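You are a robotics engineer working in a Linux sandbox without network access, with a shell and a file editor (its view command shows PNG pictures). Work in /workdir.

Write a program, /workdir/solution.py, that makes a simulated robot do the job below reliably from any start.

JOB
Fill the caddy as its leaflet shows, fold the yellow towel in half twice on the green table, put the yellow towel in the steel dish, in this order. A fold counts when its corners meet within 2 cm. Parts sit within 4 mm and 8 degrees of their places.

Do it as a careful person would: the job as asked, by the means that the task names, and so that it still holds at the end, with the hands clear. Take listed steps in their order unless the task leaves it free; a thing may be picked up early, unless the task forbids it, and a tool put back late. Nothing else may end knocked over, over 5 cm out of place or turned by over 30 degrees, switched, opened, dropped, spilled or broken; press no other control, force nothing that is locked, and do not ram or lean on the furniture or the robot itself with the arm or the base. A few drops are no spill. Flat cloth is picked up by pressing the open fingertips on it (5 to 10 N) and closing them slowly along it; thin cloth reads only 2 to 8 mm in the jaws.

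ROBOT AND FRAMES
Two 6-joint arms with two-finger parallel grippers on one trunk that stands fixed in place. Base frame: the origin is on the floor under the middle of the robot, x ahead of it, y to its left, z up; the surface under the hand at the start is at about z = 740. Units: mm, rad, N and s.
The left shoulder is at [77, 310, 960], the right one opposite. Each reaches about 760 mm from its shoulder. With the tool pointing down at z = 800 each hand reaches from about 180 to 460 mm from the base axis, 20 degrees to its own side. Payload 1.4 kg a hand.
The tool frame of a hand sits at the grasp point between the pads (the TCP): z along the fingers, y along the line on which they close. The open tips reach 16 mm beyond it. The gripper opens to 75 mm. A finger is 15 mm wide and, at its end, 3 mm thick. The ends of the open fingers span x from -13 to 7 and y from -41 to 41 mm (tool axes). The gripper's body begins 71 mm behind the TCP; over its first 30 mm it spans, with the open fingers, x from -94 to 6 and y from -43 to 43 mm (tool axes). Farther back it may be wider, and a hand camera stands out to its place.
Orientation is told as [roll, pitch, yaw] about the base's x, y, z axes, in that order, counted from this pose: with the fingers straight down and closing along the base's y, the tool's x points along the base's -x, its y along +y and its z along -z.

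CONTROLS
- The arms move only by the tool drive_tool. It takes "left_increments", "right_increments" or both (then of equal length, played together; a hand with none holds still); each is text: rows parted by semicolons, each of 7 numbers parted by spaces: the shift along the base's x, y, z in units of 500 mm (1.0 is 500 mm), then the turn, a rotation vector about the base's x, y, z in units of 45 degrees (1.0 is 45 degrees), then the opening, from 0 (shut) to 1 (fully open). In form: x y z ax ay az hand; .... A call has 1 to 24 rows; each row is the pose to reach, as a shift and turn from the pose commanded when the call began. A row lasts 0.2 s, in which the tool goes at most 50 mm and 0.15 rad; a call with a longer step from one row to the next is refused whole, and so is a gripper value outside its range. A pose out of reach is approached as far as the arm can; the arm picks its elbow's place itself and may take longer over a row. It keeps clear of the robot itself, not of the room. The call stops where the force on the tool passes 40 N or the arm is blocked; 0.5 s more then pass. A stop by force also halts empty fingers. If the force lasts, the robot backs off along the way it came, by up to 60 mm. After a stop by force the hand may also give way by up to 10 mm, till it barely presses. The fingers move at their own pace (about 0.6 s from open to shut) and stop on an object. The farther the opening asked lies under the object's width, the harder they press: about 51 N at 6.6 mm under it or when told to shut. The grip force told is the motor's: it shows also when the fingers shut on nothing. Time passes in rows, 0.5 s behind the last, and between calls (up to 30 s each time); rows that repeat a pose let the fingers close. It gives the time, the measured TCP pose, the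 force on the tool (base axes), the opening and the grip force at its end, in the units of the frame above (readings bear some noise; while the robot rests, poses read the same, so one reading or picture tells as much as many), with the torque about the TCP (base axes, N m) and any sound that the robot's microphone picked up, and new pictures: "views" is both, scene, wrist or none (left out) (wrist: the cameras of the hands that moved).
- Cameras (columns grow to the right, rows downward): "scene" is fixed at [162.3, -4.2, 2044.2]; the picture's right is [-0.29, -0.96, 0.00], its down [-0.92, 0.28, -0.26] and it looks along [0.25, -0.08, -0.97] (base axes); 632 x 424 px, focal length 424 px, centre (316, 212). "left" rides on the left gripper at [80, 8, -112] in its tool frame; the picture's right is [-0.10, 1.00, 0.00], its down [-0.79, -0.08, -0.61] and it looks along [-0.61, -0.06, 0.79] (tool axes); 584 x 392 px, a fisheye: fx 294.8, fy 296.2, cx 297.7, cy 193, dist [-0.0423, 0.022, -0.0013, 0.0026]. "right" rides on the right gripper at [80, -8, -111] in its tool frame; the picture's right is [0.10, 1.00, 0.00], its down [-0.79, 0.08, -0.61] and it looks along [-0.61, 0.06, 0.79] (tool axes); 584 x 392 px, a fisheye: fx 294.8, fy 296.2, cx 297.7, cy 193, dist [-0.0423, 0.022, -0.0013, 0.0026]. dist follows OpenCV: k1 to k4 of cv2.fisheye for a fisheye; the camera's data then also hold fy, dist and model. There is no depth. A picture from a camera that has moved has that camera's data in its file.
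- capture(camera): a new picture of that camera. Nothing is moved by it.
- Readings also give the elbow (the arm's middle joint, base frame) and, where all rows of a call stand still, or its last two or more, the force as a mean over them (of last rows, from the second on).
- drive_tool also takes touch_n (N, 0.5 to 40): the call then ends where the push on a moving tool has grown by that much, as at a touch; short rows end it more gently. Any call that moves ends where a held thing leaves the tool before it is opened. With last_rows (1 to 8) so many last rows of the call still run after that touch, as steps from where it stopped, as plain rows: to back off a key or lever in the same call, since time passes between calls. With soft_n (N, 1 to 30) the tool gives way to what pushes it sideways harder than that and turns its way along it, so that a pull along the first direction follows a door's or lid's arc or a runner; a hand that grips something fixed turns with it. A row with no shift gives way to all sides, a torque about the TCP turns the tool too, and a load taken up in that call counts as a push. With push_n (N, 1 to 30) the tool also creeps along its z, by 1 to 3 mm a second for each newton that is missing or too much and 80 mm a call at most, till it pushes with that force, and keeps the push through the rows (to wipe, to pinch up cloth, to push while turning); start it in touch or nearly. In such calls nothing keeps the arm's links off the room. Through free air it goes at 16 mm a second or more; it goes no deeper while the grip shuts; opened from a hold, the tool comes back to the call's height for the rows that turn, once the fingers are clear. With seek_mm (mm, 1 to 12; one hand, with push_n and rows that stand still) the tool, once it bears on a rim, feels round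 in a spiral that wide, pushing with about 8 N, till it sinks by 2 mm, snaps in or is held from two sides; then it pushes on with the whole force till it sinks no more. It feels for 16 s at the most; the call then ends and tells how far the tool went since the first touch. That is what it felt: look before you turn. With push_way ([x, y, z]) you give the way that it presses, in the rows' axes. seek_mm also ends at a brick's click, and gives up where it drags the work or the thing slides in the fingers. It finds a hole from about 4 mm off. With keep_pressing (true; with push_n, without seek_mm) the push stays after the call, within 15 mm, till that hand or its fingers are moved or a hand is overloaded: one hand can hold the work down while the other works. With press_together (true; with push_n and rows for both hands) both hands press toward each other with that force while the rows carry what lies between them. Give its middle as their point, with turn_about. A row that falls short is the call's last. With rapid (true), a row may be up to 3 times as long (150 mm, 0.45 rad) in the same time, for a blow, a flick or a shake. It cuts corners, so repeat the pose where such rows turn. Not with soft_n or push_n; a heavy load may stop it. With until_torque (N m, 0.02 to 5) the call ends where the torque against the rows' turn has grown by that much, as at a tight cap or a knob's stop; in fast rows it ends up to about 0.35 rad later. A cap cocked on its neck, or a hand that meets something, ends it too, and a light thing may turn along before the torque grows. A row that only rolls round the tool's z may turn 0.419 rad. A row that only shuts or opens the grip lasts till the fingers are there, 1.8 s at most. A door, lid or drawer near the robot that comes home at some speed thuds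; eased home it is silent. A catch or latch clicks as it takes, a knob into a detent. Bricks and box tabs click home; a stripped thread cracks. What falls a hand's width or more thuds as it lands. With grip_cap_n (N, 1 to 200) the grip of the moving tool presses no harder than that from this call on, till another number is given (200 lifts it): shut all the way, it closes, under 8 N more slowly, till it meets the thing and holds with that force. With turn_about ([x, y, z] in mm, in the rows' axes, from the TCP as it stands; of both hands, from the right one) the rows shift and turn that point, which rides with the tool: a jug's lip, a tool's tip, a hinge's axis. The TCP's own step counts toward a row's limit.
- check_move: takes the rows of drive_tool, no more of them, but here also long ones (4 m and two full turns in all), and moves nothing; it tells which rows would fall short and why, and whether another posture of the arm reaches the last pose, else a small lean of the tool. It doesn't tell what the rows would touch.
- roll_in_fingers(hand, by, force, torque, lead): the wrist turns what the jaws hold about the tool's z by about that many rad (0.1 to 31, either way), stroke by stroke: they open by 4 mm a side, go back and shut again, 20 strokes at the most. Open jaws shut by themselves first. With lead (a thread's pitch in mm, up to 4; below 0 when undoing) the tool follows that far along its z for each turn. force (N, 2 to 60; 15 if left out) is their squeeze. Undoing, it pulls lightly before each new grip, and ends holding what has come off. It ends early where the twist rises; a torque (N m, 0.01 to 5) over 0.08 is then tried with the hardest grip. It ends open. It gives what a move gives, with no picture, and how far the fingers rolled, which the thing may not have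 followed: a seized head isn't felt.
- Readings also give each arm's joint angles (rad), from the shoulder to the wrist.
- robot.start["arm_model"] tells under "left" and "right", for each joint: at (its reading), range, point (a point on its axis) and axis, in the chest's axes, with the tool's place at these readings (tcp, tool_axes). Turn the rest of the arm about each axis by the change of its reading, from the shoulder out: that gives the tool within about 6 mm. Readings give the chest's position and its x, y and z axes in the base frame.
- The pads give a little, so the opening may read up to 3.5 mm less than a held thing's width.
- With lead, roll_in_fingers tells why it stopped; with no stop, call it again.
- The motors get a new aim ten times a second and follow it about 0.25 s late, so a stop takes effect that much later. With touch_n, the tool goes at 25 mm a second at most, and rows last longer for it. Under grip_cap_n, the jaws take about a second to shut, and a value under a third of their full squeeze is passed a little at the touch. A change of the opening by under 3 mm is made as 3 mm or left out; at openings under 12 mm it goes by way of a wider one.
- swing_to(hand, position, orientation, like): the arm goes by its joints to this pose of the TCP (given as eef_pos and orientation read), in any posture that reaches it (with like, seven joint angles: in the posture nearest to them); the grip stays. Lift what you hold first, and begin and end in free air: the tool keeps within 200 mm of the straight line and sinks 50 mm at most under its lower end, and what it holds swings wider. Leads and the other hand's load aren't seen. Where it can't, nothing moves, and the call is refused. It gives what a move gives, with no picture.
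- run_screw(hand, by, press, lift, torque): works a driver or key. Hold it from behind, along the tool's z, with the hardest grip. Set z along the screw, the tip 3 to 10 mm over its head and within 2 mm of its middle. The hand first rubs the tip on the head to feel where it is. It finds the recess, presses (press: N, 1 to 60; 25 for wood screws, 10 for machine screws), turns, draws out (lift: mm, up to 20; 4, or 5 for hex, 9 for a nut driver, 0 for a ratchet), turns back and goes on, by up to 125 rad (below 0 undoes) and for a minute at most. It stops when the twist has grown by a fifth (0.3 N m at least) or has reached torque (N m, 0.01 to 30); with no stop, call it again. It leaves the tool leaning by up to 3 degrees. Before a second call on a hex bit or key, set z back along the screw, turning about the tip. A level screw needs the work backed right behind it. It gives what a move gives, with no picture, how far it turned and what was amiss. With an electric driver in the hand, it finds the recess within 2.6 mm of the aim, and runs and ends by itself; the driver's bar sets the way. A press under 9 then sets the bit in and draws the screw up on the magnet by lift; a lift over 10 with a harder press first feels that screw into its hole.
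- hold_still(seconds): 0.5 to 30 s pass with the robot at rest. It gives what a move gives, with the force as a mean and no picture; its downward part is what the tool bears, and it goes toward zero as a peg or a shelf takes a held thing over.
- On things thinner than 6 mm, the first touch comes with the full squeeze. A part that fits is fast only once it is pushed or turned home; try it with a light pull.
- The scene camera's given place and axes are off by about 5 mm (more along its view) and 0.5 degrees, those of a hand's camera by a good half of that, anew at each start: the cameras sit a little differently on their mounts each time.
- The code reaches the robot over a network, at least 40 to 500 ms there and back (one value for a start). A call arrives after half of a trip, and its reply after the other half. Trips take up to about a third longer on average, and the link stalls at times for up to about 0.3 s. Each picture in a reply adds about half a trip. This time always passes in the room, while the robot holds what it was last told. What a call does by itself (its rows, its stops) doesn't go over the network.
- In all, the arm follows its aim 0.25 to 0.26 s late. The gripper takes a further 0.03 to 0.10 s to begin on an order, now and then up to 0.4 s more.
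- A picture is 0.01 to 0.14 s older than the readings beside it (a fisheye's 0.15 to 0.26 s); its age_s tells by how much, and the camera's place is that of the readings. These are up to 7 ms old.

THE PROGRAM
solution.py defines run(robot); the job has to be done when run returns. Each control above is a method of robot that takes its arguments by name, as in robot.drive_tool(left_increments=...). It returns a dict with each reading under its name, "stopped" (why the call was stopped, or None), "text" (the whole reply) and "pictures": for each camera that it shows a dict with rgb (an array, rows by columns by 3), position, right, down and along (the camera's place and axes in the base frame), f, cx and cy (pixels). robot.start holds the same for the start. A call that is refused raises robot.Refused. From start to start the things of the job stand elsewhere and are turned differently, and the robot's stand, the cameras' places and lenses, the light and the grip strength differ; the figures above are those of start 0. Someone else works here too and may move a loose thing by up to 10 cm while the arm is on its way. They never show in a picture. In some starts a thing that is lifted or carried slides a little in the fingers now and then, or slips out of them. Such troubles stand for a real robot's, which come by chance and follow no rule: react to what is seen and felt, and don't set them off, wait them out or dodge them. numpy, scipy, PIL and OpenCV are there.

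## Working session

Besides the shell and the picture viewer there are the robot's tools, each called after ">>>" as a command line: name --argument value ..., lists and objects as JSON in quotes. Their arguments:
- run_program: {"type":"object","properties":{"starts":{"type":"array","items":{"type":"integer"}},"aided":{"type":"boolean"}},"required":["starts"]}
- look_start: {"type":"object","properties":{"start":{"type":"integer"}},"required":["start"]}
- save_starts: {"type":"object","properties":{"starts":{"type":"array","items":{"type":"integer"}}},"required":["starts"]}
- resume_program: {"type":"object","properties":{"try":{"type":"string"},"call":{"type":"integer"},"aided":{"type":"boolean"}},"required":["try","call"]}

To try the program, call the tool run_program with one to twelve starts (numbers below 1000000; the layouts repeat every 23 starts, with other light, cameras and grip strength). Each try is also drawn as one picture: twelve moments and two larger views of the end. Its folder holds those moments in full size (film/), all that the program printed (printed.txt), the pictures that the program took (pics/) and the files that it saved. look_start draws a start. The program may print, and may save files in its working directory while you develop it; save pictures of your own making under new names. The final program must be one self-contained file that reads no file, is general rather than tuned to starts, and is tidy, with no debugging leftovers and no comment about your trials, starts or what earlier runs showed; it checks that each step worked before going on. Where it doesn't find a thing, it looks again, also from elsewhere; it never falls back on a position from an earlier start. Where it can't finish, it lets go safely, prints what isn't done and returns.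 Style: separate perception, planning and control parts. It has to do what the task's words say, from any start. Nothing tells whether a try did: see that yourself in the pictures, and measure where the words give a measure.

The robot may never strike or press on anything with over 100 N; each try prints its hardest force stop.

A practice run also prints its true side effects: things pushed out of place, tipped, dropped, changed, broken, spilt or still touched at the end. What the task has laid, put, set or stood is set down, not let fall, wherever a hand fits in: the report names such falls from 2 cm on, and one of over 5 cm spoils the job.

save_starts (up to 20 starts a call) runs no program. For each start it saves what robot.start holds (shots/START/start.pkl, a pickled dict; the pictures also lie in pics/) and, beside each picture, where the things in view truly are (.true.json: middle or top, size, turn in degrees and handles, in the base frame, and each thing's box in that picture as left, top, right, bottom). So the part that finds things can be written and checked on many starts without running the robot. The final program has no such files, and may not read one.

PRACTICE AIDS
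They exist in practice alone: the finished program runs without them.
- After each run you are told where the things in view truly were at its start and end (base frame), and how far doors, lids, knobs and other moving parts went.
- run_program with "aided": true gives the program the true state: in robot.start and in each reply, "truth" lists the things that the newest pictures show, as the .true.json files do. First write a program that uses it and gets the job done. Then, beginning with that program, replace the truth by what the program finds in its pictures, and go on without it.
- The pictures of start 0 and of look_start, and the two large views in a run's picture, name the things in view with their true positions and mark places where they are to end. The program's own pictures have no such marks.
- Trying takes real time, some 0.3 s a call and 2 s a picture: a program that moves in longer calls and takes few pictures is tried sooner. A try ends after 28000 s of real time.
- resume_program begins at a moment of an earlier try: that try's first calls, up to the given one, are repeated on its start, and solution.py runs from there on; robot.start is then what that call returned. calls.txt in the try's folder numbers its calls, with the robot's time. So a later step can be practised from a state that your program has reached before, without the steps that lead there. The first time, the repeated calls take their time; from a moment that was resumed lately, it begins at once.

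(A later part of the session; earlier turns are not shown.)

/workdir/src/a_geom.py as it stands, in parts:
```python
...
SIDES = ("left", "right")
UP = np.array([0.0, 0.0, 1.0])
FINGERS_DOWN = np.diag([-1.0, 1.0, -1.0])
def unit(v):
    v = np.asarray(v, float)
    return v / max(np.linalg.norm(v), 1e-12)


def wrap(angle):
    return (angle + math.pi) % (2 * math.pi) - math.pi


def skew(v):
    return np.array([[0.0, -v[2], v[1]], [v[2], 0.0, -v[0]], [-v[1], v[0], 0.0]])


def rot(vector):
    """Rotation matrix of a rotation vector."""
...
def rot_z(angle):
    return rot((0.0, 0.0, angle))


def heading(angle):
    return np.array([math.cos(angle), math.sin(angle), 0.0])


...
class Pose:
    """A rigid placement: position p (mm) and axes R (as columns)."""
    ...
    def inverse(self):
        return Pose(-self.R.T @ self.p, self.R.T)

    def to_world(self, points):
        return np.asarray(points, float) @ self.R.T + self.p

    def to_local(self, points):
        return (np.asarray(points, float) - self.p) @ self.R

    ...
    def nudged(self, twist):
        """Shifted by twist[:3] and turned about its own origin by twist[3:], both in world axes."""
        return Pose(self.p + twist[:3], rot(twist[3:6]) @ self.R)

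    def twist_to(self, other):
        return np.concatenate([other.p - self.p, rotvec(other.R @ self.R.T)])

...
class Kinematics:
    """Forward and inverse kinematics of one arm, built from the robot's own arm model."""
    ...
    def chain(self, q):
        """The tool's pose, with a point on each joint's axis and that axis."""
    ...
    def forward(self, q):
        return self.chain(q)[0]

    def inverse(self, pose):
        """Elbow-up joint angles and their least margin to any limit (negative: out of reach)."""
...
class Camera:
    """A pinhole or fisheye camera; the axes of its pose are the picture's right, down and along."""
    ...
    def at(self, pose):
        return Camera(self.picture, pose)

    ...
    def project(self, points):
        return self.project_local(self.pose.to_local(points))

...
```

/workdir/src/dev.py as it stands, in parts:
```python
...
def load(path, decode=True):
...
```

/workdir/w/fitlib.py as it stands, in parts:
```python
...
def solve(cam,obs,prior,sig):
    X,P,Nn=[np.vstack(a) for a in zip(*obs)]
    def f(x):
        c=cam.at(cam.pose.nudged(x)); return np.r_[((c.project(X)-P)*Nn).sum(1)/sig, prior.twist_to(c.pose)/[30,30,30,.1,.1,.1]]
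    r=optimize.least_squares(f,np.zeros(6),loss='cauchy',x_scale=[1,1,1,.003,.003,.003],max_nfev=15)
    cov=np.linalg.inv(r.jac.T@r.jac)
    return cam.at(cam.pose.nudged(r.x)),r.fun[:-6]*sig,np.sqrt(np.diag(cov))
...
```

View /workdir/w/a.png

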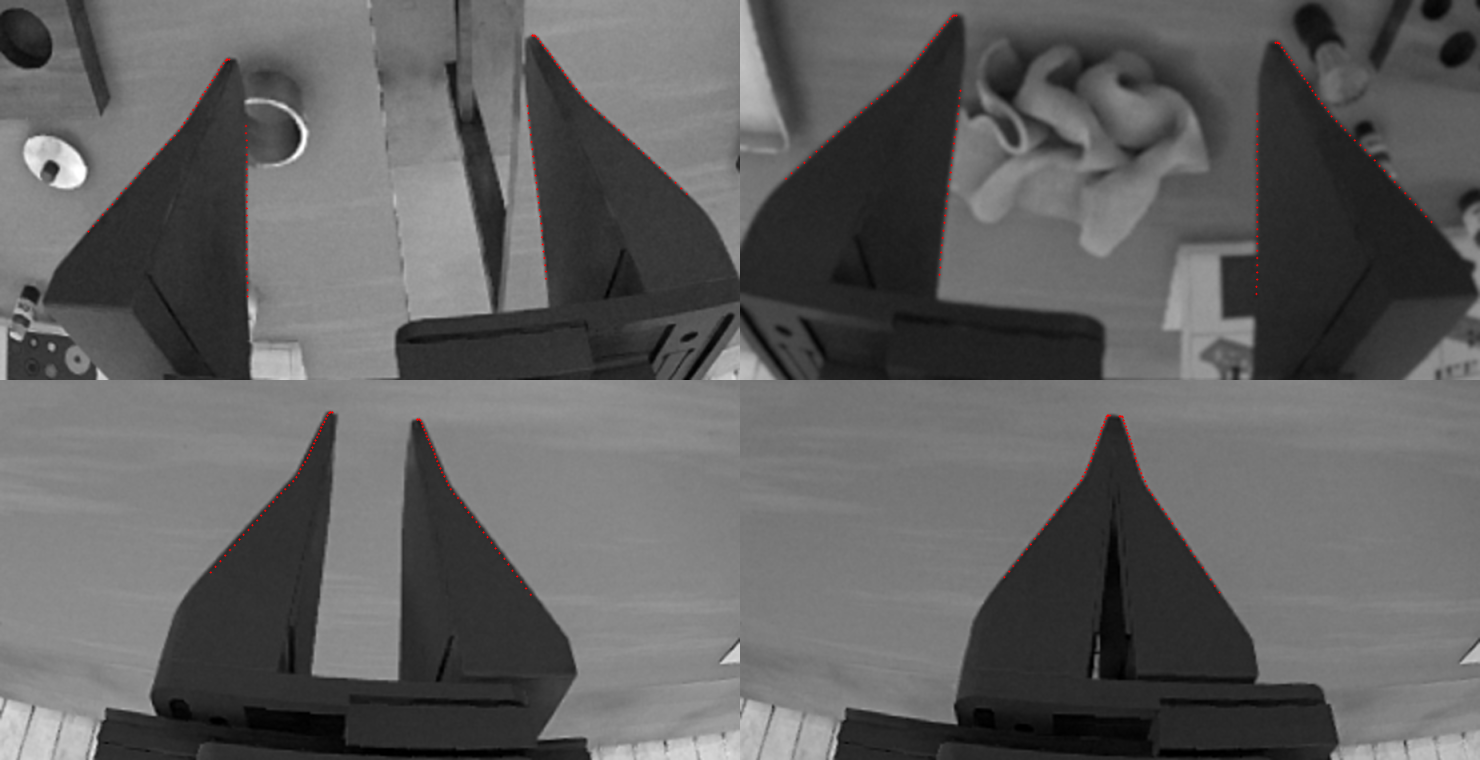

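```bash
cd /workdir
cat > src/b_calib.py <<'E'
from a_geom import *  # build: drop

# ======================================================================================
# Perception: pictures and edges
# ======================================================================================
TABLE_Z = 740.0
TABLE_RGB = np.array([103.0, 130.0, 112.0])
LENS_RADIUS = 305.0

# A finger in its tool frame: thickness along the edge that faces the camera, and the far edge.
FINGER_Z = np.array([14.0, 8.0, 0.0, -8.0, -16.0, -24.0, -32.0, -40.0, -48.0, -56.0, -68.0])
FINGER_THICK = np.array([1.8, 2.8, 4.1, 5.2, 7.0, 10.2, 13.3, 16.4, 19.5, 23.0, 25.0])
FINGER_FAR_Z = np.array([16.0, 10.0, 0.0, -10.0, -20.0, -30.0, -42.0, -56.0, -68.0])
FINGER_FAR_X = np.array([-6.0, -10.8, -19.0, -25.2, -31.6, -37.7, -60.0, -98.0, -100.0])
FINGER_TIP = 16.0


def finger_thickness(z):
    return np.interp(-np.asarray(z, float), -FINGER_Z, FINGER_THICK)


def finger_far_edge(z):
    return np.interp(-np.asarray(z, float), -FINGER_FAR_Z, FINGER_FAR_X)


def sample(image, pixels):
    """Bilinear samples of a float image; NaN outside it."""
    shape = pixels.shape[:-1]
    flat = np.asarray(pixels, np.float32).reshape(-1, 2)
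    count = len(flat)
    grid = np.zeros((count // 1024 + 1, 1024, 2), np.float32)
    grid.reshape(-1, 2)[:count] = flat
    values = cv2.remap(image, grid, None, cv2.INTER_LINEAR, borderValue=(np.nan,) * 4)
    return values.reshape((-1,) + image.shape[2:])[:count].reshape(shape + image.shape[2:])


def greenness(rgb):
    return rgb[..., 1] - 0.5 * (rgb[..., 0] + rgb[..., 2])


def is_table(rgb):
    r, g, b = rgb[..., 0], rgb[..., 1], rgb[..., 2]
    return (g > 1.09 * r) & (g > 1.02 * b) & (g < 1.55 * r) & (g < 1.42 * b) & (g > 45)


def balanced(rgb):
    """The picture with exposure and colour cast evened out against the green table."""
    rgb = rgb.astype(np.float32)
    soft = cv2.blur(rgb, (5, 5))[::3, ::3]
    r, g, b = soft[..., 0], soft[..., 1], soft[..., 2]
    table = (g > 1.1 * r) & (g > 0.95 * b) & (g < 1.6 * r) & (g > 30)
    if table.sum() < 150:
        return rgb
    return rgb * (TABLE_RGB / np.median(soft[table], axis=0)).astype(np.float32)


class Curve:
    """Points along an outline, with its direction and the way out of the thing at each."""

    def __init__(self, points, along, outward):
        self.points = np.asarray(points, float)
        self.along = np.broadcast_to(np.asarray(along, float), self.points.shape)
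        self.outward = np.broadcast_to(np.asarray(outward, float), self.points.shape)

    @staticmethod
    def join(curves):
        return Curve(*(np.vstack([getattr(c, name) for c in curves]) for name in ("points", "along", "outward")))

    @staticmethod
    def line(start, end, outward, spacing):
        count = max(2, int(np.linalg.norm(np.subtract(end, start)) / spacing))
        return Curve(np.linspace(start, end, count), unit(np.subtract(end, start)), outward)

    @staticmethod
    def circle(centre, radius, count, sign=1.0):
        angles = np.linspace(0, 2 * math.pi, count, endpoint=False)
        spokes = np.stack([np.cos(angles), np.sin(angles), 0 * angles], axis=1)
        return Curve(np.asarray(centre) + radius * spokes, np.cross(UP, spokes), sign * spokes)

    def placed(self, pose):
        return Curve(pose.to_world(self.points), self.along @ pose.R.T, self.outward @ pose.R.T)

    def in_picture(self, camera):
        """Pixels of the points, and the picture's unit normals that lead out of the thing."""
        pixels = camera.project(self.points)
        along = camera.project(self.points + 0.3 * self.along) - pixels
        normals = np.stack([along[:, 1], -along[:, 0]], axis=1)
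        normals /= np.linalg.norm(normals, axis=1, keepdims=True) + 1e-9
        side = np.sum((camera.project(self.points + 0.3 * self.outward) - pixels) * normals, axis=1)
        return pixels, normals * np.where(side < 0, -1.0, 1.0)[:, None]


def profiles(image, pixels, normals, offsets):
    """The image across an outline, smoothed a little along it."""
    along = np.stack([-normals[:, 1], normals[:, 0]], axis=1)
    line = pixels[:, None] + normals[:, None] * offsets[:, None]
    return sum(sample(image, line + along[:, None] * k) for k in (-1, 0, 1)) / 3


def peak_offsets(strength, offsets, least, choice=None):
    """Sub-pixel place of the highest peak in each row, and whether it is a sound one."""
    known = np.isfinite(strength)
    strength = np.where(known, strength, 0.0)
    rows = np.arange(len(strength))
    best = np.clip((strength if choice is None else np.nan_to_num(choice)).argmax(axis=1), 2, len(offsets) - 3)
    best += np.stack([strength[rows, best + k] for k in (-1, 0, 1)]).argmax(axis=0) - 1
    before, top, after = (strength[rows, best + k] for k in (-1, 0, 1))
    sound = (top > least) & (top >= before) & (top >= after) & known[rows, best - 1] & known[rows, best + 1]
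    shift = 0.5 * (before - after) / np.minimum(before - 2 * top + after, -1e-6)
    return offsets[best] + np.clip(shift, -1, 1) * (offsets[1] - offsets[0]), sound


def falling_edges(image, pixels, normals, reach, least, inside_over=None):
    """Where the image falls most steeply on the way out across an outline."""
    offsets = np.arange(-reach - 2.0, reach + 2.01, 0.5)
    values = profiles(image, pixels, normals, offsets)
    fall = values[:, :-4] - values[:, 4:]
    choice = None if inside_over is None else fall * np.exp(-np.maximum(inside_over - values[:, :-4], 0) / 30)
    shift, sound = peak_offsets(fall, offsets[2:-2], least, choice)
    return pixels + normals * shift[:, None], sound & (np.isfinite(fall).mean(axis=1) > 0.7)


def robust_fit(residuals, start, information, steps, spread, dilution=1.0, rounds=3):
    """Gauss-Newton with Cauchy weights and a zero-mean prior; gives the state and its covariance."""
    state = np.array(start, float)
    base = residuals(state)
    slopes = np.stack([(residuals(state + step) - base) / step.sum() for step in np.diag(steps)], axis=1)
    origin, errors = state.copy(), base
    for _ in range(rounds):
        weights = 1.0 / (1.0 + (errors / spread) ** 2) ** 1.5 / (spread * dilution) ** 2
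        total = slopes.T @ (slopes * weights[:, None]) + information
        state = state - np.linalg.solve(total, slopes.T @ (weights * errors) + information @ state)
        errors = base + slopes @ (state - origin)
    return state, np.linalg.inv(total), errors


def finger_outline(width):
    """Both fingers' outlines as the hand's own camera sees them, in the tool frame."""
    curves = []
    for sign in (1.0, -1.0):
        z = np.arange(13.0, -47.0, -1.5)
        slope = finger_thickness(z - 0.5) - finger_thickness(z + 0.5)
        points = np.stack([7.0 + (16.0 - z) / 40, sign * (width / 2 + finger_thickness(z)), z], axis=1)
        curves.append(Curve(points, np.stack([0 * z, sign * slope, 0 * z - 1], axis=1), (0, sign, 0)))
        curves.append(Curve([(7.0, sign * (width / 2 + t), 13.5) for t in (0.9, 1.2, 1.5)], (0, 1, 0), UP))
        if width > 30:
            z = np.arange(9.0, -29.0, -1.5)
            points = np.stack([finger_far_edge(z), 0 * z + sign * width / 2, z], axis=1)
            curves.append(Curve(points, (-0.7, 0, -1), (0, -sign, 0)))
    return Curve.join(curves)


def hand_shadow(camera, width):
    """Pixels that the hand itself covers, or that lie outside the lens; `camera` is in the tool frame."""
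    mask = np.zeros((camera.height, camera.width), np.uint8)
    solids = [[(x, y, z) for x in (-94, -40, 7) for y in np.linspace(-50, 50, 7) for z in (-70, -90, -140)],
              [(x, y, z) for x in (-40, 7) for y in np.linspace(-48, 48, 7) for z in (-56, -70)]]
    for sign in (1.0, -1.0):
        for levels in ((16.0, 8.0, 0.0, -10.0), (-10.0, -25.0, -42.0, -56.0, -68.0)):
            solids.append([(x, sign * (width / 2 + t), z) for z in levels
                           for x, t in ((7.5, 0.0), (7.5, finger_thickness(z)), (finger_far_edge(z), 0.0))])
    for solid in solids:
        pixels = np.round(camera.project(np.array(solid, float))).astype(np.int32)
        cv2.fillConvexPoly(mask, cv2.convexHull(pixels), 1)
    rows, columns = np.ogrid[:camera.height, :camera.width]
    outside = np.hypot(columns - camera.centre[0], rows - camera.centre[1]) > LENS_RADIUS
    return (cv2.dilate(mask, np.ones((5, 5), np.uint8)) > 0) | outside


class View:
    """A hand camera's picture (NaN where the hand hides the scene) and where it was taken from."""

    def __init__(self, side, picture, tool_read, q, width):
        self.side, self.tool_read, self.q, self.width = side, tool_read, q, width
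        self.camera = Camera(picture)
        self.whole = balanced(picture["rgb"])
        self.rgb = self.whole
        self.tool = tool_read
        self.slack = Pose(np.zeros(3), np.eye(3))

    def mask_hand(self, mount):
        self.rgb = self.whole.copy()
        self.rgb[hand_shadow(self.camera.at(mount), self.width)] = np.nan

    def colours(self, points):
        return sample(self.rgb, self.camera.project(points))


def measure_mount(views, nominal):
    """The camera's true place on the hand, from the fingers' outlines in its pictures."""
    spread = np.array([3.0, 3.0, 3.0, 0.004, 0.004, 0.004])
    state = np.zeros(6)
    for reach in (14.0, 8.0, 4.0, 2.5, 2.0):
        found = []
        for view in views:
            outline = finger_outline(view.width)
            pixels, normals = outline.in_picture(view.camera.at(nominal.nudged(state)))
            edges, sound = falling_edges(-view.whole[..., 1], pixels, normals, reach, 15.0, inside_over=-75.0)
            found.append((outline.points[sound], edges[sound], normals[sound]))
        points, edges, normals = (np.vstack(part) for part in zip(*found))

        def residuals(twist):
            return np.sum((views[0].camera.at(nominal.nudged(twist)).project(points) - edges) * normals, axis=1)

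        state = robust_fit(residuals, state, np.diag(spread ** -2), spread / 100, max(0.3, reach / 4), 2.0)[0]
    return nominal.nudged(state)


# ======================================================================================
# Perception: the caddy and the table, and the arms' errors measured against them
# ======================================================================================
CADDY_HALF = np.array([110.0, 56.0])
CADDY_TOP = TABLE_Z + 24.0
CADDY_HOLES = {"bowl": (-66.0, -12.0, 24.25), "brush": (-4.0, 20.0, 16.25), "flask": (44.0, 18.0, 18.75),
               "wax": (-4.0, -30.0, 11.75), "oil": (41.0, -34.0, 12.25), "talc": (87.0, -16.0, 14.55)}


class Grid:
    """A level raster over the table: rows run along the frame's x, columns along its y."""

    def __init__(self, low, high, cell, frame=None):
        self.low, self.cell = np.array(low, float), float(cell)
        self.frame = frame or Pose(np.zeros(3), np.eye(3))
        self.shape = tuple(int(n) + 1 for n in (np.array(high, float) - self.low) / cell)

    def points(self, z):
        cells = np.stack(np.indices(self.shape), axis=-1)
        return self.place(cells, z)

    def place(self, cells, z):
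        flat = self.low + np.asarray(cells, float) * self.cell
        points = self.frame.to_world(np.concatenate([flat, np.zeros(flat.shape[:-1] + (1,))], axis=-1))
        points[..., 2] = z
        return points

    def cells(self, points):
        return (self.frame.to_local(points)[..., :2] - self.low) / self.cell

    def lookup(self, values, points, outside=0.0):
        cells = np.moveaxis(self.cells(points), -1, 0)
        return ndimage.map_coordinates(np.asarray(values, np.float32), cells, order=1, cval=outside)


def caddy_outline(empty):
    curves = [Curve.circle((x, y, 0.0), r, 32, -1.0) for name, (x, y, r) in CADDY_HOLES.items() if name in empty]
    hx, hy = CADDY_HALF
    for sign in (1.0, -1.0):
        curves.append(Curve.line((5 - hx, sign * hy, 0), (hx - 5, sign * hy, 0), (0, sign, 0), 4.5))
        curves.append(Curve.line((sign * hx, 5 - hy, 0), (sign * hx, hy - 5, 0), (sign, 0, 0), 4.5))
    return Curve.join(curves)


def caddy_pose(state):
    return Pose((state[0], state[1], CADDY_TOP), rot_z(state[2]))


def search_caddy(view, grid, yaws, empty):
    """Best match of the caddy's top within the grid: its score (0 to 1) and (x, y, yaw)."""
    rgb = view.colours(grid.points(CADDY_TOP))
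    r, g, b = rgb[..., 0], rgb[..., 1], rgb[..., 2]
    wood = (r > 1.17 * g) & (r > 1.35 * b) & (r > 95)
    layers = [np.where(np.isfinite(r), np.where(wood, 1.0, -1.0), 0.0).astype(np.float32),
              is_table(rgb).astype(np.float32)]
    half = int(140 / grid.cell)
    offsets = np.stack(np.indices((2 * half + 1,) * 2), axis=-1) * grid.cell - half * grid.cell
    best = (-1.0, None)
    for yaw in yaws:
        local = offsets @ rot_z(yaw)[:2, :2]
        beyond = np.max(np.abs(local) - CADDY_HALF, axis=-1)
        top = np.where(beyond < 0, 0.35, 0.0)
        for name, (x, y, radius) in CADDY_HOLES.items():
            gap = np.hypot(local[..., 0] - x, local[..., 1] - y) - radius
            top[(gap < 5) & (beyond < 0)] = 1.0 if name in empty else 0.0
            top[gap < 0] = -1.0 if name in empty else 0.0
        ring = np.where((beyond > 0) & (beyond < 14), 0.8, 0.0)
        score = sum(cv2.filter2D(layer, -1, kernel.astype(np.float32), borderType=cv2.BORDER_CONSTANT)
                    for layer, kernel in zip(layers, (top - 0.5 * ring, ring - np.maximum(top, 0))))
        score /= np.abs(top).sum() + 1.5 * ring.sum()
        cell = np.unravel_index(score.argmax(), score.shape)
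        if score[cell] > best[0]:
            best = (float(score[cell]), np.array([*grid.place(cell, 0.0)[:2], yaw]))
    return best


def table_outline(state):
    """The table's four edges; the state is its yaw and how far out each edge lies along its normal."""
    curves = []
    for k in range(4):
        out, along = heading(state[0] + k * math.pi / 2), heading(state[0] + (k + 1) * math.pi / 2)
        foot = out * state[1 + k] + UP * TABLE_Z
        first, last = -state[1 + (k + 3) % 4] + 25, state[1 + (k + 1) % 4] - 25
        curves.append(Curve(foot + np.linspace(first, last, 100 - 40 * (k % 2))[:, None] * along, along, out))
    return Curve.join(curves)


def search_table(views):
    """A first guess at the table's state from the green that the views show."""
    grid = Grid((-100, -1100), (1300, 900), 8.0)
    green = sum(is_table(view.colours(grid.points(TABLE_Z))).astype(int) for view in views)
    green = cv2.morphologyEx((green > 0).astype(np.uint8), cv2.MORPH_OPEN, np.ones((3, 3), np.uint8))
    labels, count = ndimage.label(green)
    if count == 0:
        return None
    points = grid.place(np.argwhere(labels == np.bincount(labels.ravel())[1:].argmax() + 1), 0.0)
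    yaw = math.radians(cv2.minAreaRect(points[:, :2].astype(np.float32))[2])
    yaw = wrap(4 * yaw) / 4
    return np.array([yaw] + [np.percentile(points @ heading(yaw + k * math.pi / 2), 99.3) for k in range(4)])


class ArmErrors:
    """How a hand's true pose differs from its readings: joint zeros, sag, the base's and the hand's seat."""

    SPREAD = np.array([0.015, 0.015, 0.015, 0.025, 0.03, 0.025] + [0.002, 0.004, 0.008, 0.015]
                      + [5.0, 3.0, 3.0, 0.005, 0.012] + [1.5, 1.5, 1.5, 0.005, 0.005, 0.015])
    TYPICAL = np.array([0.0, 0.008, 0.008, -0.025, 0.0, 0.0] + [0.0] * 4 + [-4.0, 0, 0, 0, -0.02] + [0.0] * 6)
    SIZE = len(SPREAD)
    PLAY = math.radians(0.1)

    def __init__(self, kinematics):
        self.kinematics = kinematics

    def loads(self, q):
        """Rough gravity torques (N m) on the four joints that sag."""
        tool, points, axes = self.kinematics.chain(q)
        masses = ((1, (points[1] + points[2]) / 2, 1.0), (2, (points[2] + points[3]) / 2, 0.9),
                  (3, points[3], 0.4), (4, (points[3] + points[5]) / 2, 0.4), (5, tool.to_world((-35, 0, -100)), 0.7))
        return np.array([sum(-0.0098 * mass * ((centre - points[j])[1] * axes[j][0] - (centre - points[j])[0] * axes[j][1])
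                             for link, centre, mass in masses if link >= j) for j in range(1, 5)]), tool

    def true_tool(self, read, q, state):
        loads, nominal = self.loads(q)
        bent = q + state[:6]
        bent[1:5] += state[6:10] * loads
        base = Pose(self.kinematics.base, np.eye(3))
        seat = base.nudged(np.array([*state[10:15], 0.0])) @ base.inverse()
        return seat @ self.kinematics.forward(bent) @ nominal.inverse() @ read @ Pose(state[15:18], rot(state[18:21]))

    def slopes(self, q, point):
        """Twist of the hand about `point` for each unit of the state."""
        tool, points, axes = self.kinematics.chain(q)
        joints = np.vstack([np.cross(axes, point - points).T, axes.T])
        eye, none = np.eye(3), np.zeros((3, 3))
        base_turn = np.vstack([np.cross(eye, point - self.kinematics.base).T, eye])[:, :2]
        hand_turn = np.vstack([np.cross(tool.R.T, point - tool.p).T, tool.R])
        return np.hstack([joints, joints[:, 1:5] * self.loads(q)[0], np.vstack([eye, none]), base_turn,
                          np.vstack([tool.R, none]), hand_turn])


class Calibration:
    """A Kalman filter over both arms' errors, the table's edges and the caddy's pose."""

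    TABLE = slice(2 * ArmErrors.SIZE, 2 * ArmErrors.SIZE + 5)
    CADDY = slice(2 * ArmErrors.SIZE + 5, 2 * ArmErrors.SIZE + 8)
    STEPS = np.array([0.01] * 3 + [1e-4] * 4 + [0.01] * 6 + [1e-4])

    def __init__(self, kinematics):
        self.errors = {side: ArmErrors(kinematics[side]) for side in SIDES}
        self.slices = {side: slice(k * ArmErrors.SIZE, (k + 1) * ArmErrors.SIZE) for k, side in enumerate(SIDES)}
        self.state = np.concatenate([ArmErrors.TYPICAL, ArmErrors.TYPICAL, np.zeros(8)])
        self.covariance = np.diag(np.concatenate([ArmErrors.SPREAD, ArmErrors.SPREAD, np.ones(8)]) ** 2)
        self.mounts = {}
        self.has_table = self.has_caddy = False

    @property
    def caddy(self):
        return caddy_pose(self.state[self.CADDY])

    @property
    def table(self):
        return self.state[self.TABLE]

    def inside_table(self, points):
        """How far inside the table's edges the points lie."""
        return np.min([self.table[1 + k] - np.asarray(points) @ heading(self.table[0] + k * math.pi / 2)
                       for k in range(4)], axis=0)

    def _restart(self, part, values, spread):
        self.state[part] = values
        self.covariance[part, :] = self.covariance[:, part] = 0.0
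        self.covariance[part, part] = np.diag(np.square(spread))

    def set_table(self, values):
        self._restart(self.TABLE, values, (0.04, 40.0, 40.0, 40.0, 40.0))
        self.has_table = True

    def set_caddy(self, values):
        self._restart(self.CADDY, values, (25.0, 25.0, 0.1))
        self.has_caddy = True

    def loosen_caddy(self, distance):
        self.covariance[self.CADDY, self.CADDY] += np.diag(np.square((distance, distance, distance / 100)))

    def true_tool(self, side, read, q):
        return self.errors[side].true_tool(read, q, self.state[self.slices[side]])

    def reading_for(self, side, wanted):
        """The pose that the arm must read for its hand truly to be at `wanted`."""
        read = wanted
        for _ in range(2):
            true = self.true_tool(side, read, self.errors[side].kinematics.inverse(read)[0])
            read = wanted @ true.inverse() @ read
        return read

    def place(self, view):
        """Give the view the pose that the arm's model predicts."""
        view.tool = self.true_tool(view.side, view.tool_read, view.q)
        view.camera = view.camera.at(view.tool @ self.mounts[view.side])
        view.slack = Pose(np.zeros(3), np.eye(3))

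    def _prior(self, view):
        slopes = self.errors[view.side].slopes(view.q, view.camera.pose.p)
        link = np.zeros((14, len(self.state)))
        link[:6, self.slices[view.side]] = slopes
        link[6:, self.TABLE.start:] = np.eye(8)
        prior = link @ self.covariance @ link.T
        prior[:6, :6] += slopes[:, :6] @ slopes[:, :6].T * ArmErrors.PLAY ** 2 + np.diag([0.1] * 3 + [1e-7] * 3)
        return link, prior

    def _scene(self, view, local, outline):
        camera = view.camera.at(view.camera.pose.nudged(local[:6]))
        caddy = outline.placed(caddy_pose(self.state[self.CADDY] + local[11:]))
        return camera, Curve.join([caddy, table_outline(self.table + local[6:11])])

    def _match(self, view, prior, guess, outline, hidden, with_caddy):
        """Fit the outlines to the picture: the local state, its covariance, and the caddy's seen and matched points."""
        count = len(outline.points)
        red, green = np.ascontiguousarray(view.rgb[..., 0]), greenness(view.rgb)
        local, covariance, information = guess, prior, np.linalg.inv(prior)
        seen = matched = 0
        for caddy_reach, table_reach, spread in ((7, 0, 2.0), (4, 30, 1.5), (3, 14, 1.0), (2, 5, 0.5), (2, 2, 0.3)):
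            camera, curve = self._scene(view, local, outline)
            pixels, normals = curve.in_picture(camera)
            sight = curve.points - camera.pose.p
            distance = np.linalg.norm(sight, axis=1)
            usable = np.isfinite(sample(red, pixels)) & ~hidden(camera.pose.p, curve.points)
            usable &= (-sight[:, 2] > 0.25 * distance) & (distance < 750)
            usable[:count] &= with_caddy
            usable[count:] &= (np.sum(sight * curve.outward, axis=1)[count:] > 3.0) & self.has_table & (table_reach > 0)
            on_caddy = falling_edges(red, pixels[:count], normals[:count], caddy_reach, 14.0)
            on_table = falling_edges(green, pixels[count:], normals[count:], max(table_reach, 2), 8.0)
            edges, sound = (np.concatenate(pair) for pair in zip(on_caddy, on_table))
            sound[count:] &= is_table(sample(view.rgb, edges[count:] - 3 * normals[count:]))
            sound[count:] &= sample(green, edges[count:] + 3 * normals[count:]) < 7
            sound &= usable
            if sound.sum() < 8:
                continue
            widths = np.where(np.arange(len(sound)) < count, spread, 1.5 * spread + table_reach / 6)[sound]

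            def residuals(state):
                camera, curve = self._scene(view, state, outline)
                return np.sum((camera.project(curve.points[sound]) - edges[sound]) * normals[sound], axis=1)

            local, covariance, errors = robust_fit(residuals, local, information, self.STEPS, widths, 2.5, 4)
            seen, matched = usable[:count].sum(), np.sum(np.abs(errors[:sound[:count].sum()]) < 0.7)
        return local, covariance, seen, matched

    def absorb(self, view, empty, hidden):
        """Refine the view's pose and learn from it. Tells whether the caddy was seen (None: not in view)."""
        self.place(view)
        outline = caddy_outline(empty)
        guess, found = np.zeros(14), None
        link, prior = self._prior(view)
        points = self.caddy.to_world(outline.points)
        in_view = np.isfinite(view.colours(points)[:, 0]) & ~hidden(view.camera.pose.p, points)
        sight = self.caddy.p - view.camera.pose.p
        if self.has_caddy and in_view.sum() >= 50 and -sight[2] > 0.3 * np.linalg.norm(sight):
            shift = np.hstack([np.eye(3), -skew(sight)])[:2] @ np.eye(14)[:6] - np.eye(14)[11:13]
            doubt = math.sqrt(np.trace(shift @ prior @ shift.T))
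            if doubt > 2.5:
                reach = min(3.5 * doubt, 60.0) + 140
                grid = Grid(self.caddy.p[:2] - reach, self.caddy.p[:2] + reach, 2.0)
                turns = np.linspace(-1, 1, 7) * 2 * math.sqrt(prior[5, 5] + prior[13, 13])
                place = search_caddy(view, grid, self.state[self.CADDY][2] + turns, empty)[1]
                shift = np.vstack([shift, np.eye(14)[5] - np.eye(14)[13]])
                miss = self.state[self.CADDY] - place
                guess = prior @ shift.T @ np.linalg.solve(shift @ prior @ shift.T + np.diag((1.0, 1.0, 4e-4)), miss)
            local, covariance, seen, matched = self._match(view, prior, guess, outline, hidden, True)
            found = matched >= max(30, 0.5 * seen) and local @ np.linalg.solve(prior, local) < 60
        if not found:
            local, covariance, _, _ = self._match(view, prior, np.zeros(14), outline, hidden, False)
            if local @ np.linalg.solve(prior, local) > 40:
                return found
        refined = view.camera.pose.nudged(local[:6])
        gain = self.covariance @ link.T @ np.linalg.inv(prior)
        self.state += gain @ local
        self.covariance -= gain @ (prior - covariance) @ gain.T
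        self.place(view)
        view.slack = view.camera.pose @ refined.inverse()
        view.camera = view.camera.at(refined)
        view.tool = refined @ self.mounts[view.side].inverse()
        return found
E
cat > w/off.py <<'E'
"""offline helpers"""
import sys,pickle,time,json; sys.path.insert(0,'/workdir/src'); sys.path.insert(0,'/workdir/w')
from b_calib import *; import dev; from mont import mont
np.set_printoptions(precision=2,suppress=True,linewidth=170)
def tool(r,s): return Pose(r[s+'_eef_pos'],Rotation.from_euler('xyz',r[s+'_orientation']).as_matrix()@FINGERS_DOWN)
def mkview(r,s):
    return View(s,r['pictures'][s],tool(r,s),np.array(r[s+'_joint angles'])[list(Kinematics.MOVING)],r[s+'_grip_width'])
def nohide(a,b): return np.zeros(len(b),bool)
def calibrate(run,verbose=True,upto=999):
    L=dev.load(f'/workdir/runs/{run}/log.pkl'); st=L[0][3]; T={}
    for l in L:
        for t in l[3].get('truth',[]): T.setdefault(t['name'],t)
    cal=Calibration({s:Kinematics(st['arm_model'][s],np.array(st['chest position'])) for s in SIDES}); V={}
    for s in SIDES:
        v=mkview(st,s); cal.mounts[s]=measure_mount([v],v.tool_read.inverse()@v.camera.pose); v.mask_hand(cal.mounts[s]); cal.place(v); V[0,s]=v
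    cal.set_table(search_table(list(V.values())))
    best=max((search_caddy(v,Grid((50,-500),(700,700),4.),np.arange(0,6.28,.1),CADDY_HOLES) for v in V.values()),key=lambda b:b[0]); cal.set_caddy(best[1])
    if verbose: print(cal.table,best)
    for n,name,kw,r in L[:upto]:
        for s in SIDES:
            if s not in r['pictures'] or 't' not in r: continue
            v=mkview(r,s); v.mask_hand(cal.mounts[s]); cal.place(v); p0=v.tool; t0=time.time(); f=cal.absorb(v,CADDY_HOLES,nohide); V[n,s]=v
            if verbose: print(n,s,f,'innov',p0.twist_to(v.tool)*[1,1,1,57,57,57],'cad',cal.state[cal.CADDY]*[1,1,57.3],'tab',cal.table*[57.3,1,1,1,1],'%.2fs'%(time.time()-t0))
    return cal,V,T,L
if __name__=='__main__':
    cal,V,T,L=calibrate(sys.argv[1]); print(T['wooden caddy'],T['green table'])
E
python3 w/off.py 004_start0 | cut -c1-170
```

```text
[   0.01 1052.57  430.77 -248.26  858.22] (0.8361071348190308, array([326. , 144. ,   4.6]))
0 left True innov [-4.78  1.97  2.59  1.05  1.36 -0.35] cad [333.28 150.54 264.41] tab [   0.81 1052.57  430.77 -248.26  858.22] 0.08s
0 right True innov [ 2.98  3.13  1.13  0.03 -1.36  0.14] cad [335.19 148.57 264.65] tab [   1.13 1052.57  442.61 -248.26  858.22] 0.08s
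2 left True innov [ 3.73  0.47 -1.94  0.07  0.03 -0.3 ] cad [334.83 149.98 264.26] tab [   0.24 1052.56  450.29 -251.65  858.22] 0.07s
3 left True innov [-0.79 -1.77 -0.48 -0.23  0.19 -0.13] cad [334.79 150.3  264.24] tab [   0.2  1052.56  450.69 -251.51  858.21] 0.07s
4 left True innov [ 0.44 -0.65 -0.36  0.05 -0.12 -0.07] cad [334.83 150.43 264.28] tab [   0.3  1052.56  450.65 -251.83  858.21] 0.03s
5 left True innov [ 0.04  0.19 -0.09 -0.09  0.06 -0.05] cad [334.76 150.4  264.27] tab [   0.28 1052.54  450.59 -251.7   858.2 ] 0.03s
6 left True innov [ 0.52  0.61  0.19 -0.06 -0.18  0.07] cad [334.81 150.34 264.28] tab [   0.3  1052.53  450.35 -251.8   858.2 ] 0.03s
7 left True innov [-0.33  0.12  0.1   0.01  0.05 -0.01] cad [334.89 150.35 264.26] tab [   0.27 1052.53  450.45 -251.82  858.21] 0.03s
8 left True innov [ 0.77  0.46  0.19  0.12 -0.19  0.09] cad [334.83 150.19 264.29] tab [   0.3  1052.53  450.11 -251.86  858.21] 0.03s
9 left True innov [ 0.59  0.07  0.02 -0.02 -0.1   0.01] cad [334.91 150.14 264.28] tab [   0.29 1052.52  450.11 -251.91  858.21] 0.03s
10 left True innov [ 0.19 -0.41 -0.45 -0.05  0.14  0.03] cad [334.86 150.39 264.28] tab [   0.3  1052.52  450.28 -251.92  858.23] 0.03s
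11 left True innov [ 0.53  0.45 -0.28  0.05 -0.05  0.05] cad [334.8  150.49 264.28] tab [   0.3  1052.52  450.34 -251.87  858.23] 0.03s
12 left True innov [-0.77 -0.38  0.03 -0.04  0.09 -0.01] cad [334.73 150.54 264.31] tab [   0.33 1052.52  450.21 -251.87  858.23] 0.03s
13 left True innov [-0.53 -0.51 -0.19 -0.04  0.08 -0.06] cad [334.6  150.68 264.33] tab [   0.35 1052.52  450.21 -251.78  858.23] 0.02s
14 left True innov [ 0.03  0.12  0.08 -0.   -0.    0.02] cad [334.57 150.69 264.33] tab [   0.35 1052.52  450.2  -251.76  858.23] 0.02s
15 left None innov [-0.31 -0.39 -0.44 -0.05  0.08 -0.04] cad [334.54 150.72 264.35] tab [   0.37 1052.51  450.14 -251.74  858.22] 0.02s
16 left True innov [ 0.01  0.2  -0.27  0.05  0.03  0.05] cad [334.59 150.7  264.34] tab [   0.38 1052.5   450.15 -251.78  858.22] 0.03s
17 left True innov [-0.02  0.33  0.22  0.04 -0.01 -0.01] cad [334.61 150.65 264.33] tab [   0.36 1052.5   450.17 -251.8   858.21] 0.03s
19 right True innov [-0.18 -1.28 -1.3  -0.2   0.24  0.27] cad [334.55 151.04 264.46] tab [   0.5  1052.5   449.78 -252.09  858.21] 0.07s
20 right True innov [ 1.01 -0.86 -0.3  -0.21  0.18  0.07] cad [334.95 151.5  264.46] tab [   0.49 1052.5   450.3  -252.47  858.23] 0.07s
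21 right True innov [ 1.63 -0.77 -1.31 -0.23  0.15 -0.07] cad [334.51 150.54 264.43] tab [   0.45 1056.62  449.54 -251.94  858.23] 0.07s
22 right True innov [-0.38  0.    0.02  0.02  0.03 -0.02] cad [334.58 150.6  264.43] tab [   0.46 1056.63  449.54 -251.99  858.21] 0.03s
23 right True innov [ 0.65 -0.77 -0.23 -0.05 -0.   -0.11] cad [334.64 150.57 264.46] tab [   0.49 1056.58  449.33 -252.12  858.21] 0.03s
24 right True innov [ 0.39 -0.3   0.33  0.01 -0.02  0.02] cad [334.8  150.71 264.48] tab [   0.51 1056.63  449.36 -252.33  858.21] 0.07s
25 right True innov [-1.05 -0.45 -0.58 -0.11  0.09  0.01] cad [334.7  150.79 264.43] tab [   0.47 1056.81  449.71 -252.12  858.21] 0.03s
26 right True innov [ 0.24  0.31  0.13  0.04 -0.07  0.09] cad [334.65 150.74 264.43] tab [   0.45 1056.75  449.76 -252.03  858.25] 0.03s
27 right True innov [-0.32  0.23  0.18  0.03  0.04  0.02] cad [334.69 150.75 264.43] tab [   0.46 1056.79  449.75 -252.07  858.25] 0.02s
28 right True innov [ 0.23 -0.09  0.19 -0.01 -0.   -0.07] cad [334.69 150.75 264.43] tab [   0.46 1056.83  449.76 -252.07  858.26] 0.03s
29 right True innov [-0.41 -0.33  0.41  0.05  0.01 -0.03] cad [334.65 150.86 264.41] tab [   0.44 1057.01  449.97 -252.    858.27] 0.02s
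30 right True innov [ 0.81 -0.13  0.14  0.04 -0.15 -0.01] cad [334.64 150.89 264.41] tab [   0.42 1057.02  450.14 -251.93  858.36] 0.03s
31 right True innov [-0.89  0.85  1.1   0.22 -0.    0.04] cad [334.71 150.92 264.41] tab [   0.43 1057.18  450.13 -252.    858.34] 0.03s
32 right True innov [-0.95  0.38  0.04  0.04  0.09  0.14] cad [334.81 150.99 264.42] tab [   0.43 1057.22  450.17 -252.11  858.33] 0.03s
33 right True innov [ 0.12 -0.24 -0.2  -0.05 -0.01 -0.04] cad [334.79 150.98 264.41] tab [   0.43 1057.22  450.19 -252.08  858.33] 0.03s
34 right True innov [-0.3   0.38 -0.41 -0.06  0.03  0.09] cad [334.78 150.96 264.41] tab [   0.42 1057.18  450.21 -252.05  858.32] 0.03s
{'name': 'wooden caddy', 'centre': [334.0, 148.0, 752.0], 'size': [220.0, 112.0, 24.0], 'yaw': -96.0, 'tilt': 0, 'foot_top_z': [740.0, 764.0]} {'name': 'green table', 'to
```

```bash
cd /workdir; ls; ls src w runs
```

```text
pics
runs
shots
solution.py
src
start0
w
runs:
003_start0
004_start0
004_start3
004_start7
005_start10
005_start15
005_start2
005_start4
006_start7

src:
__pycache__
a_geom.py
b_calib.py
dev.py
m0.py

w:
a.png
b.png
c.png
d.png
fitlib.py
kin0.py
mont.py
off.py
pics.py
t1.py
t10.py
t2.py
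t3.py
t4.py
t5.py
t6.py
t7.py
t8.py
t9.py
true_cams.pkl
```

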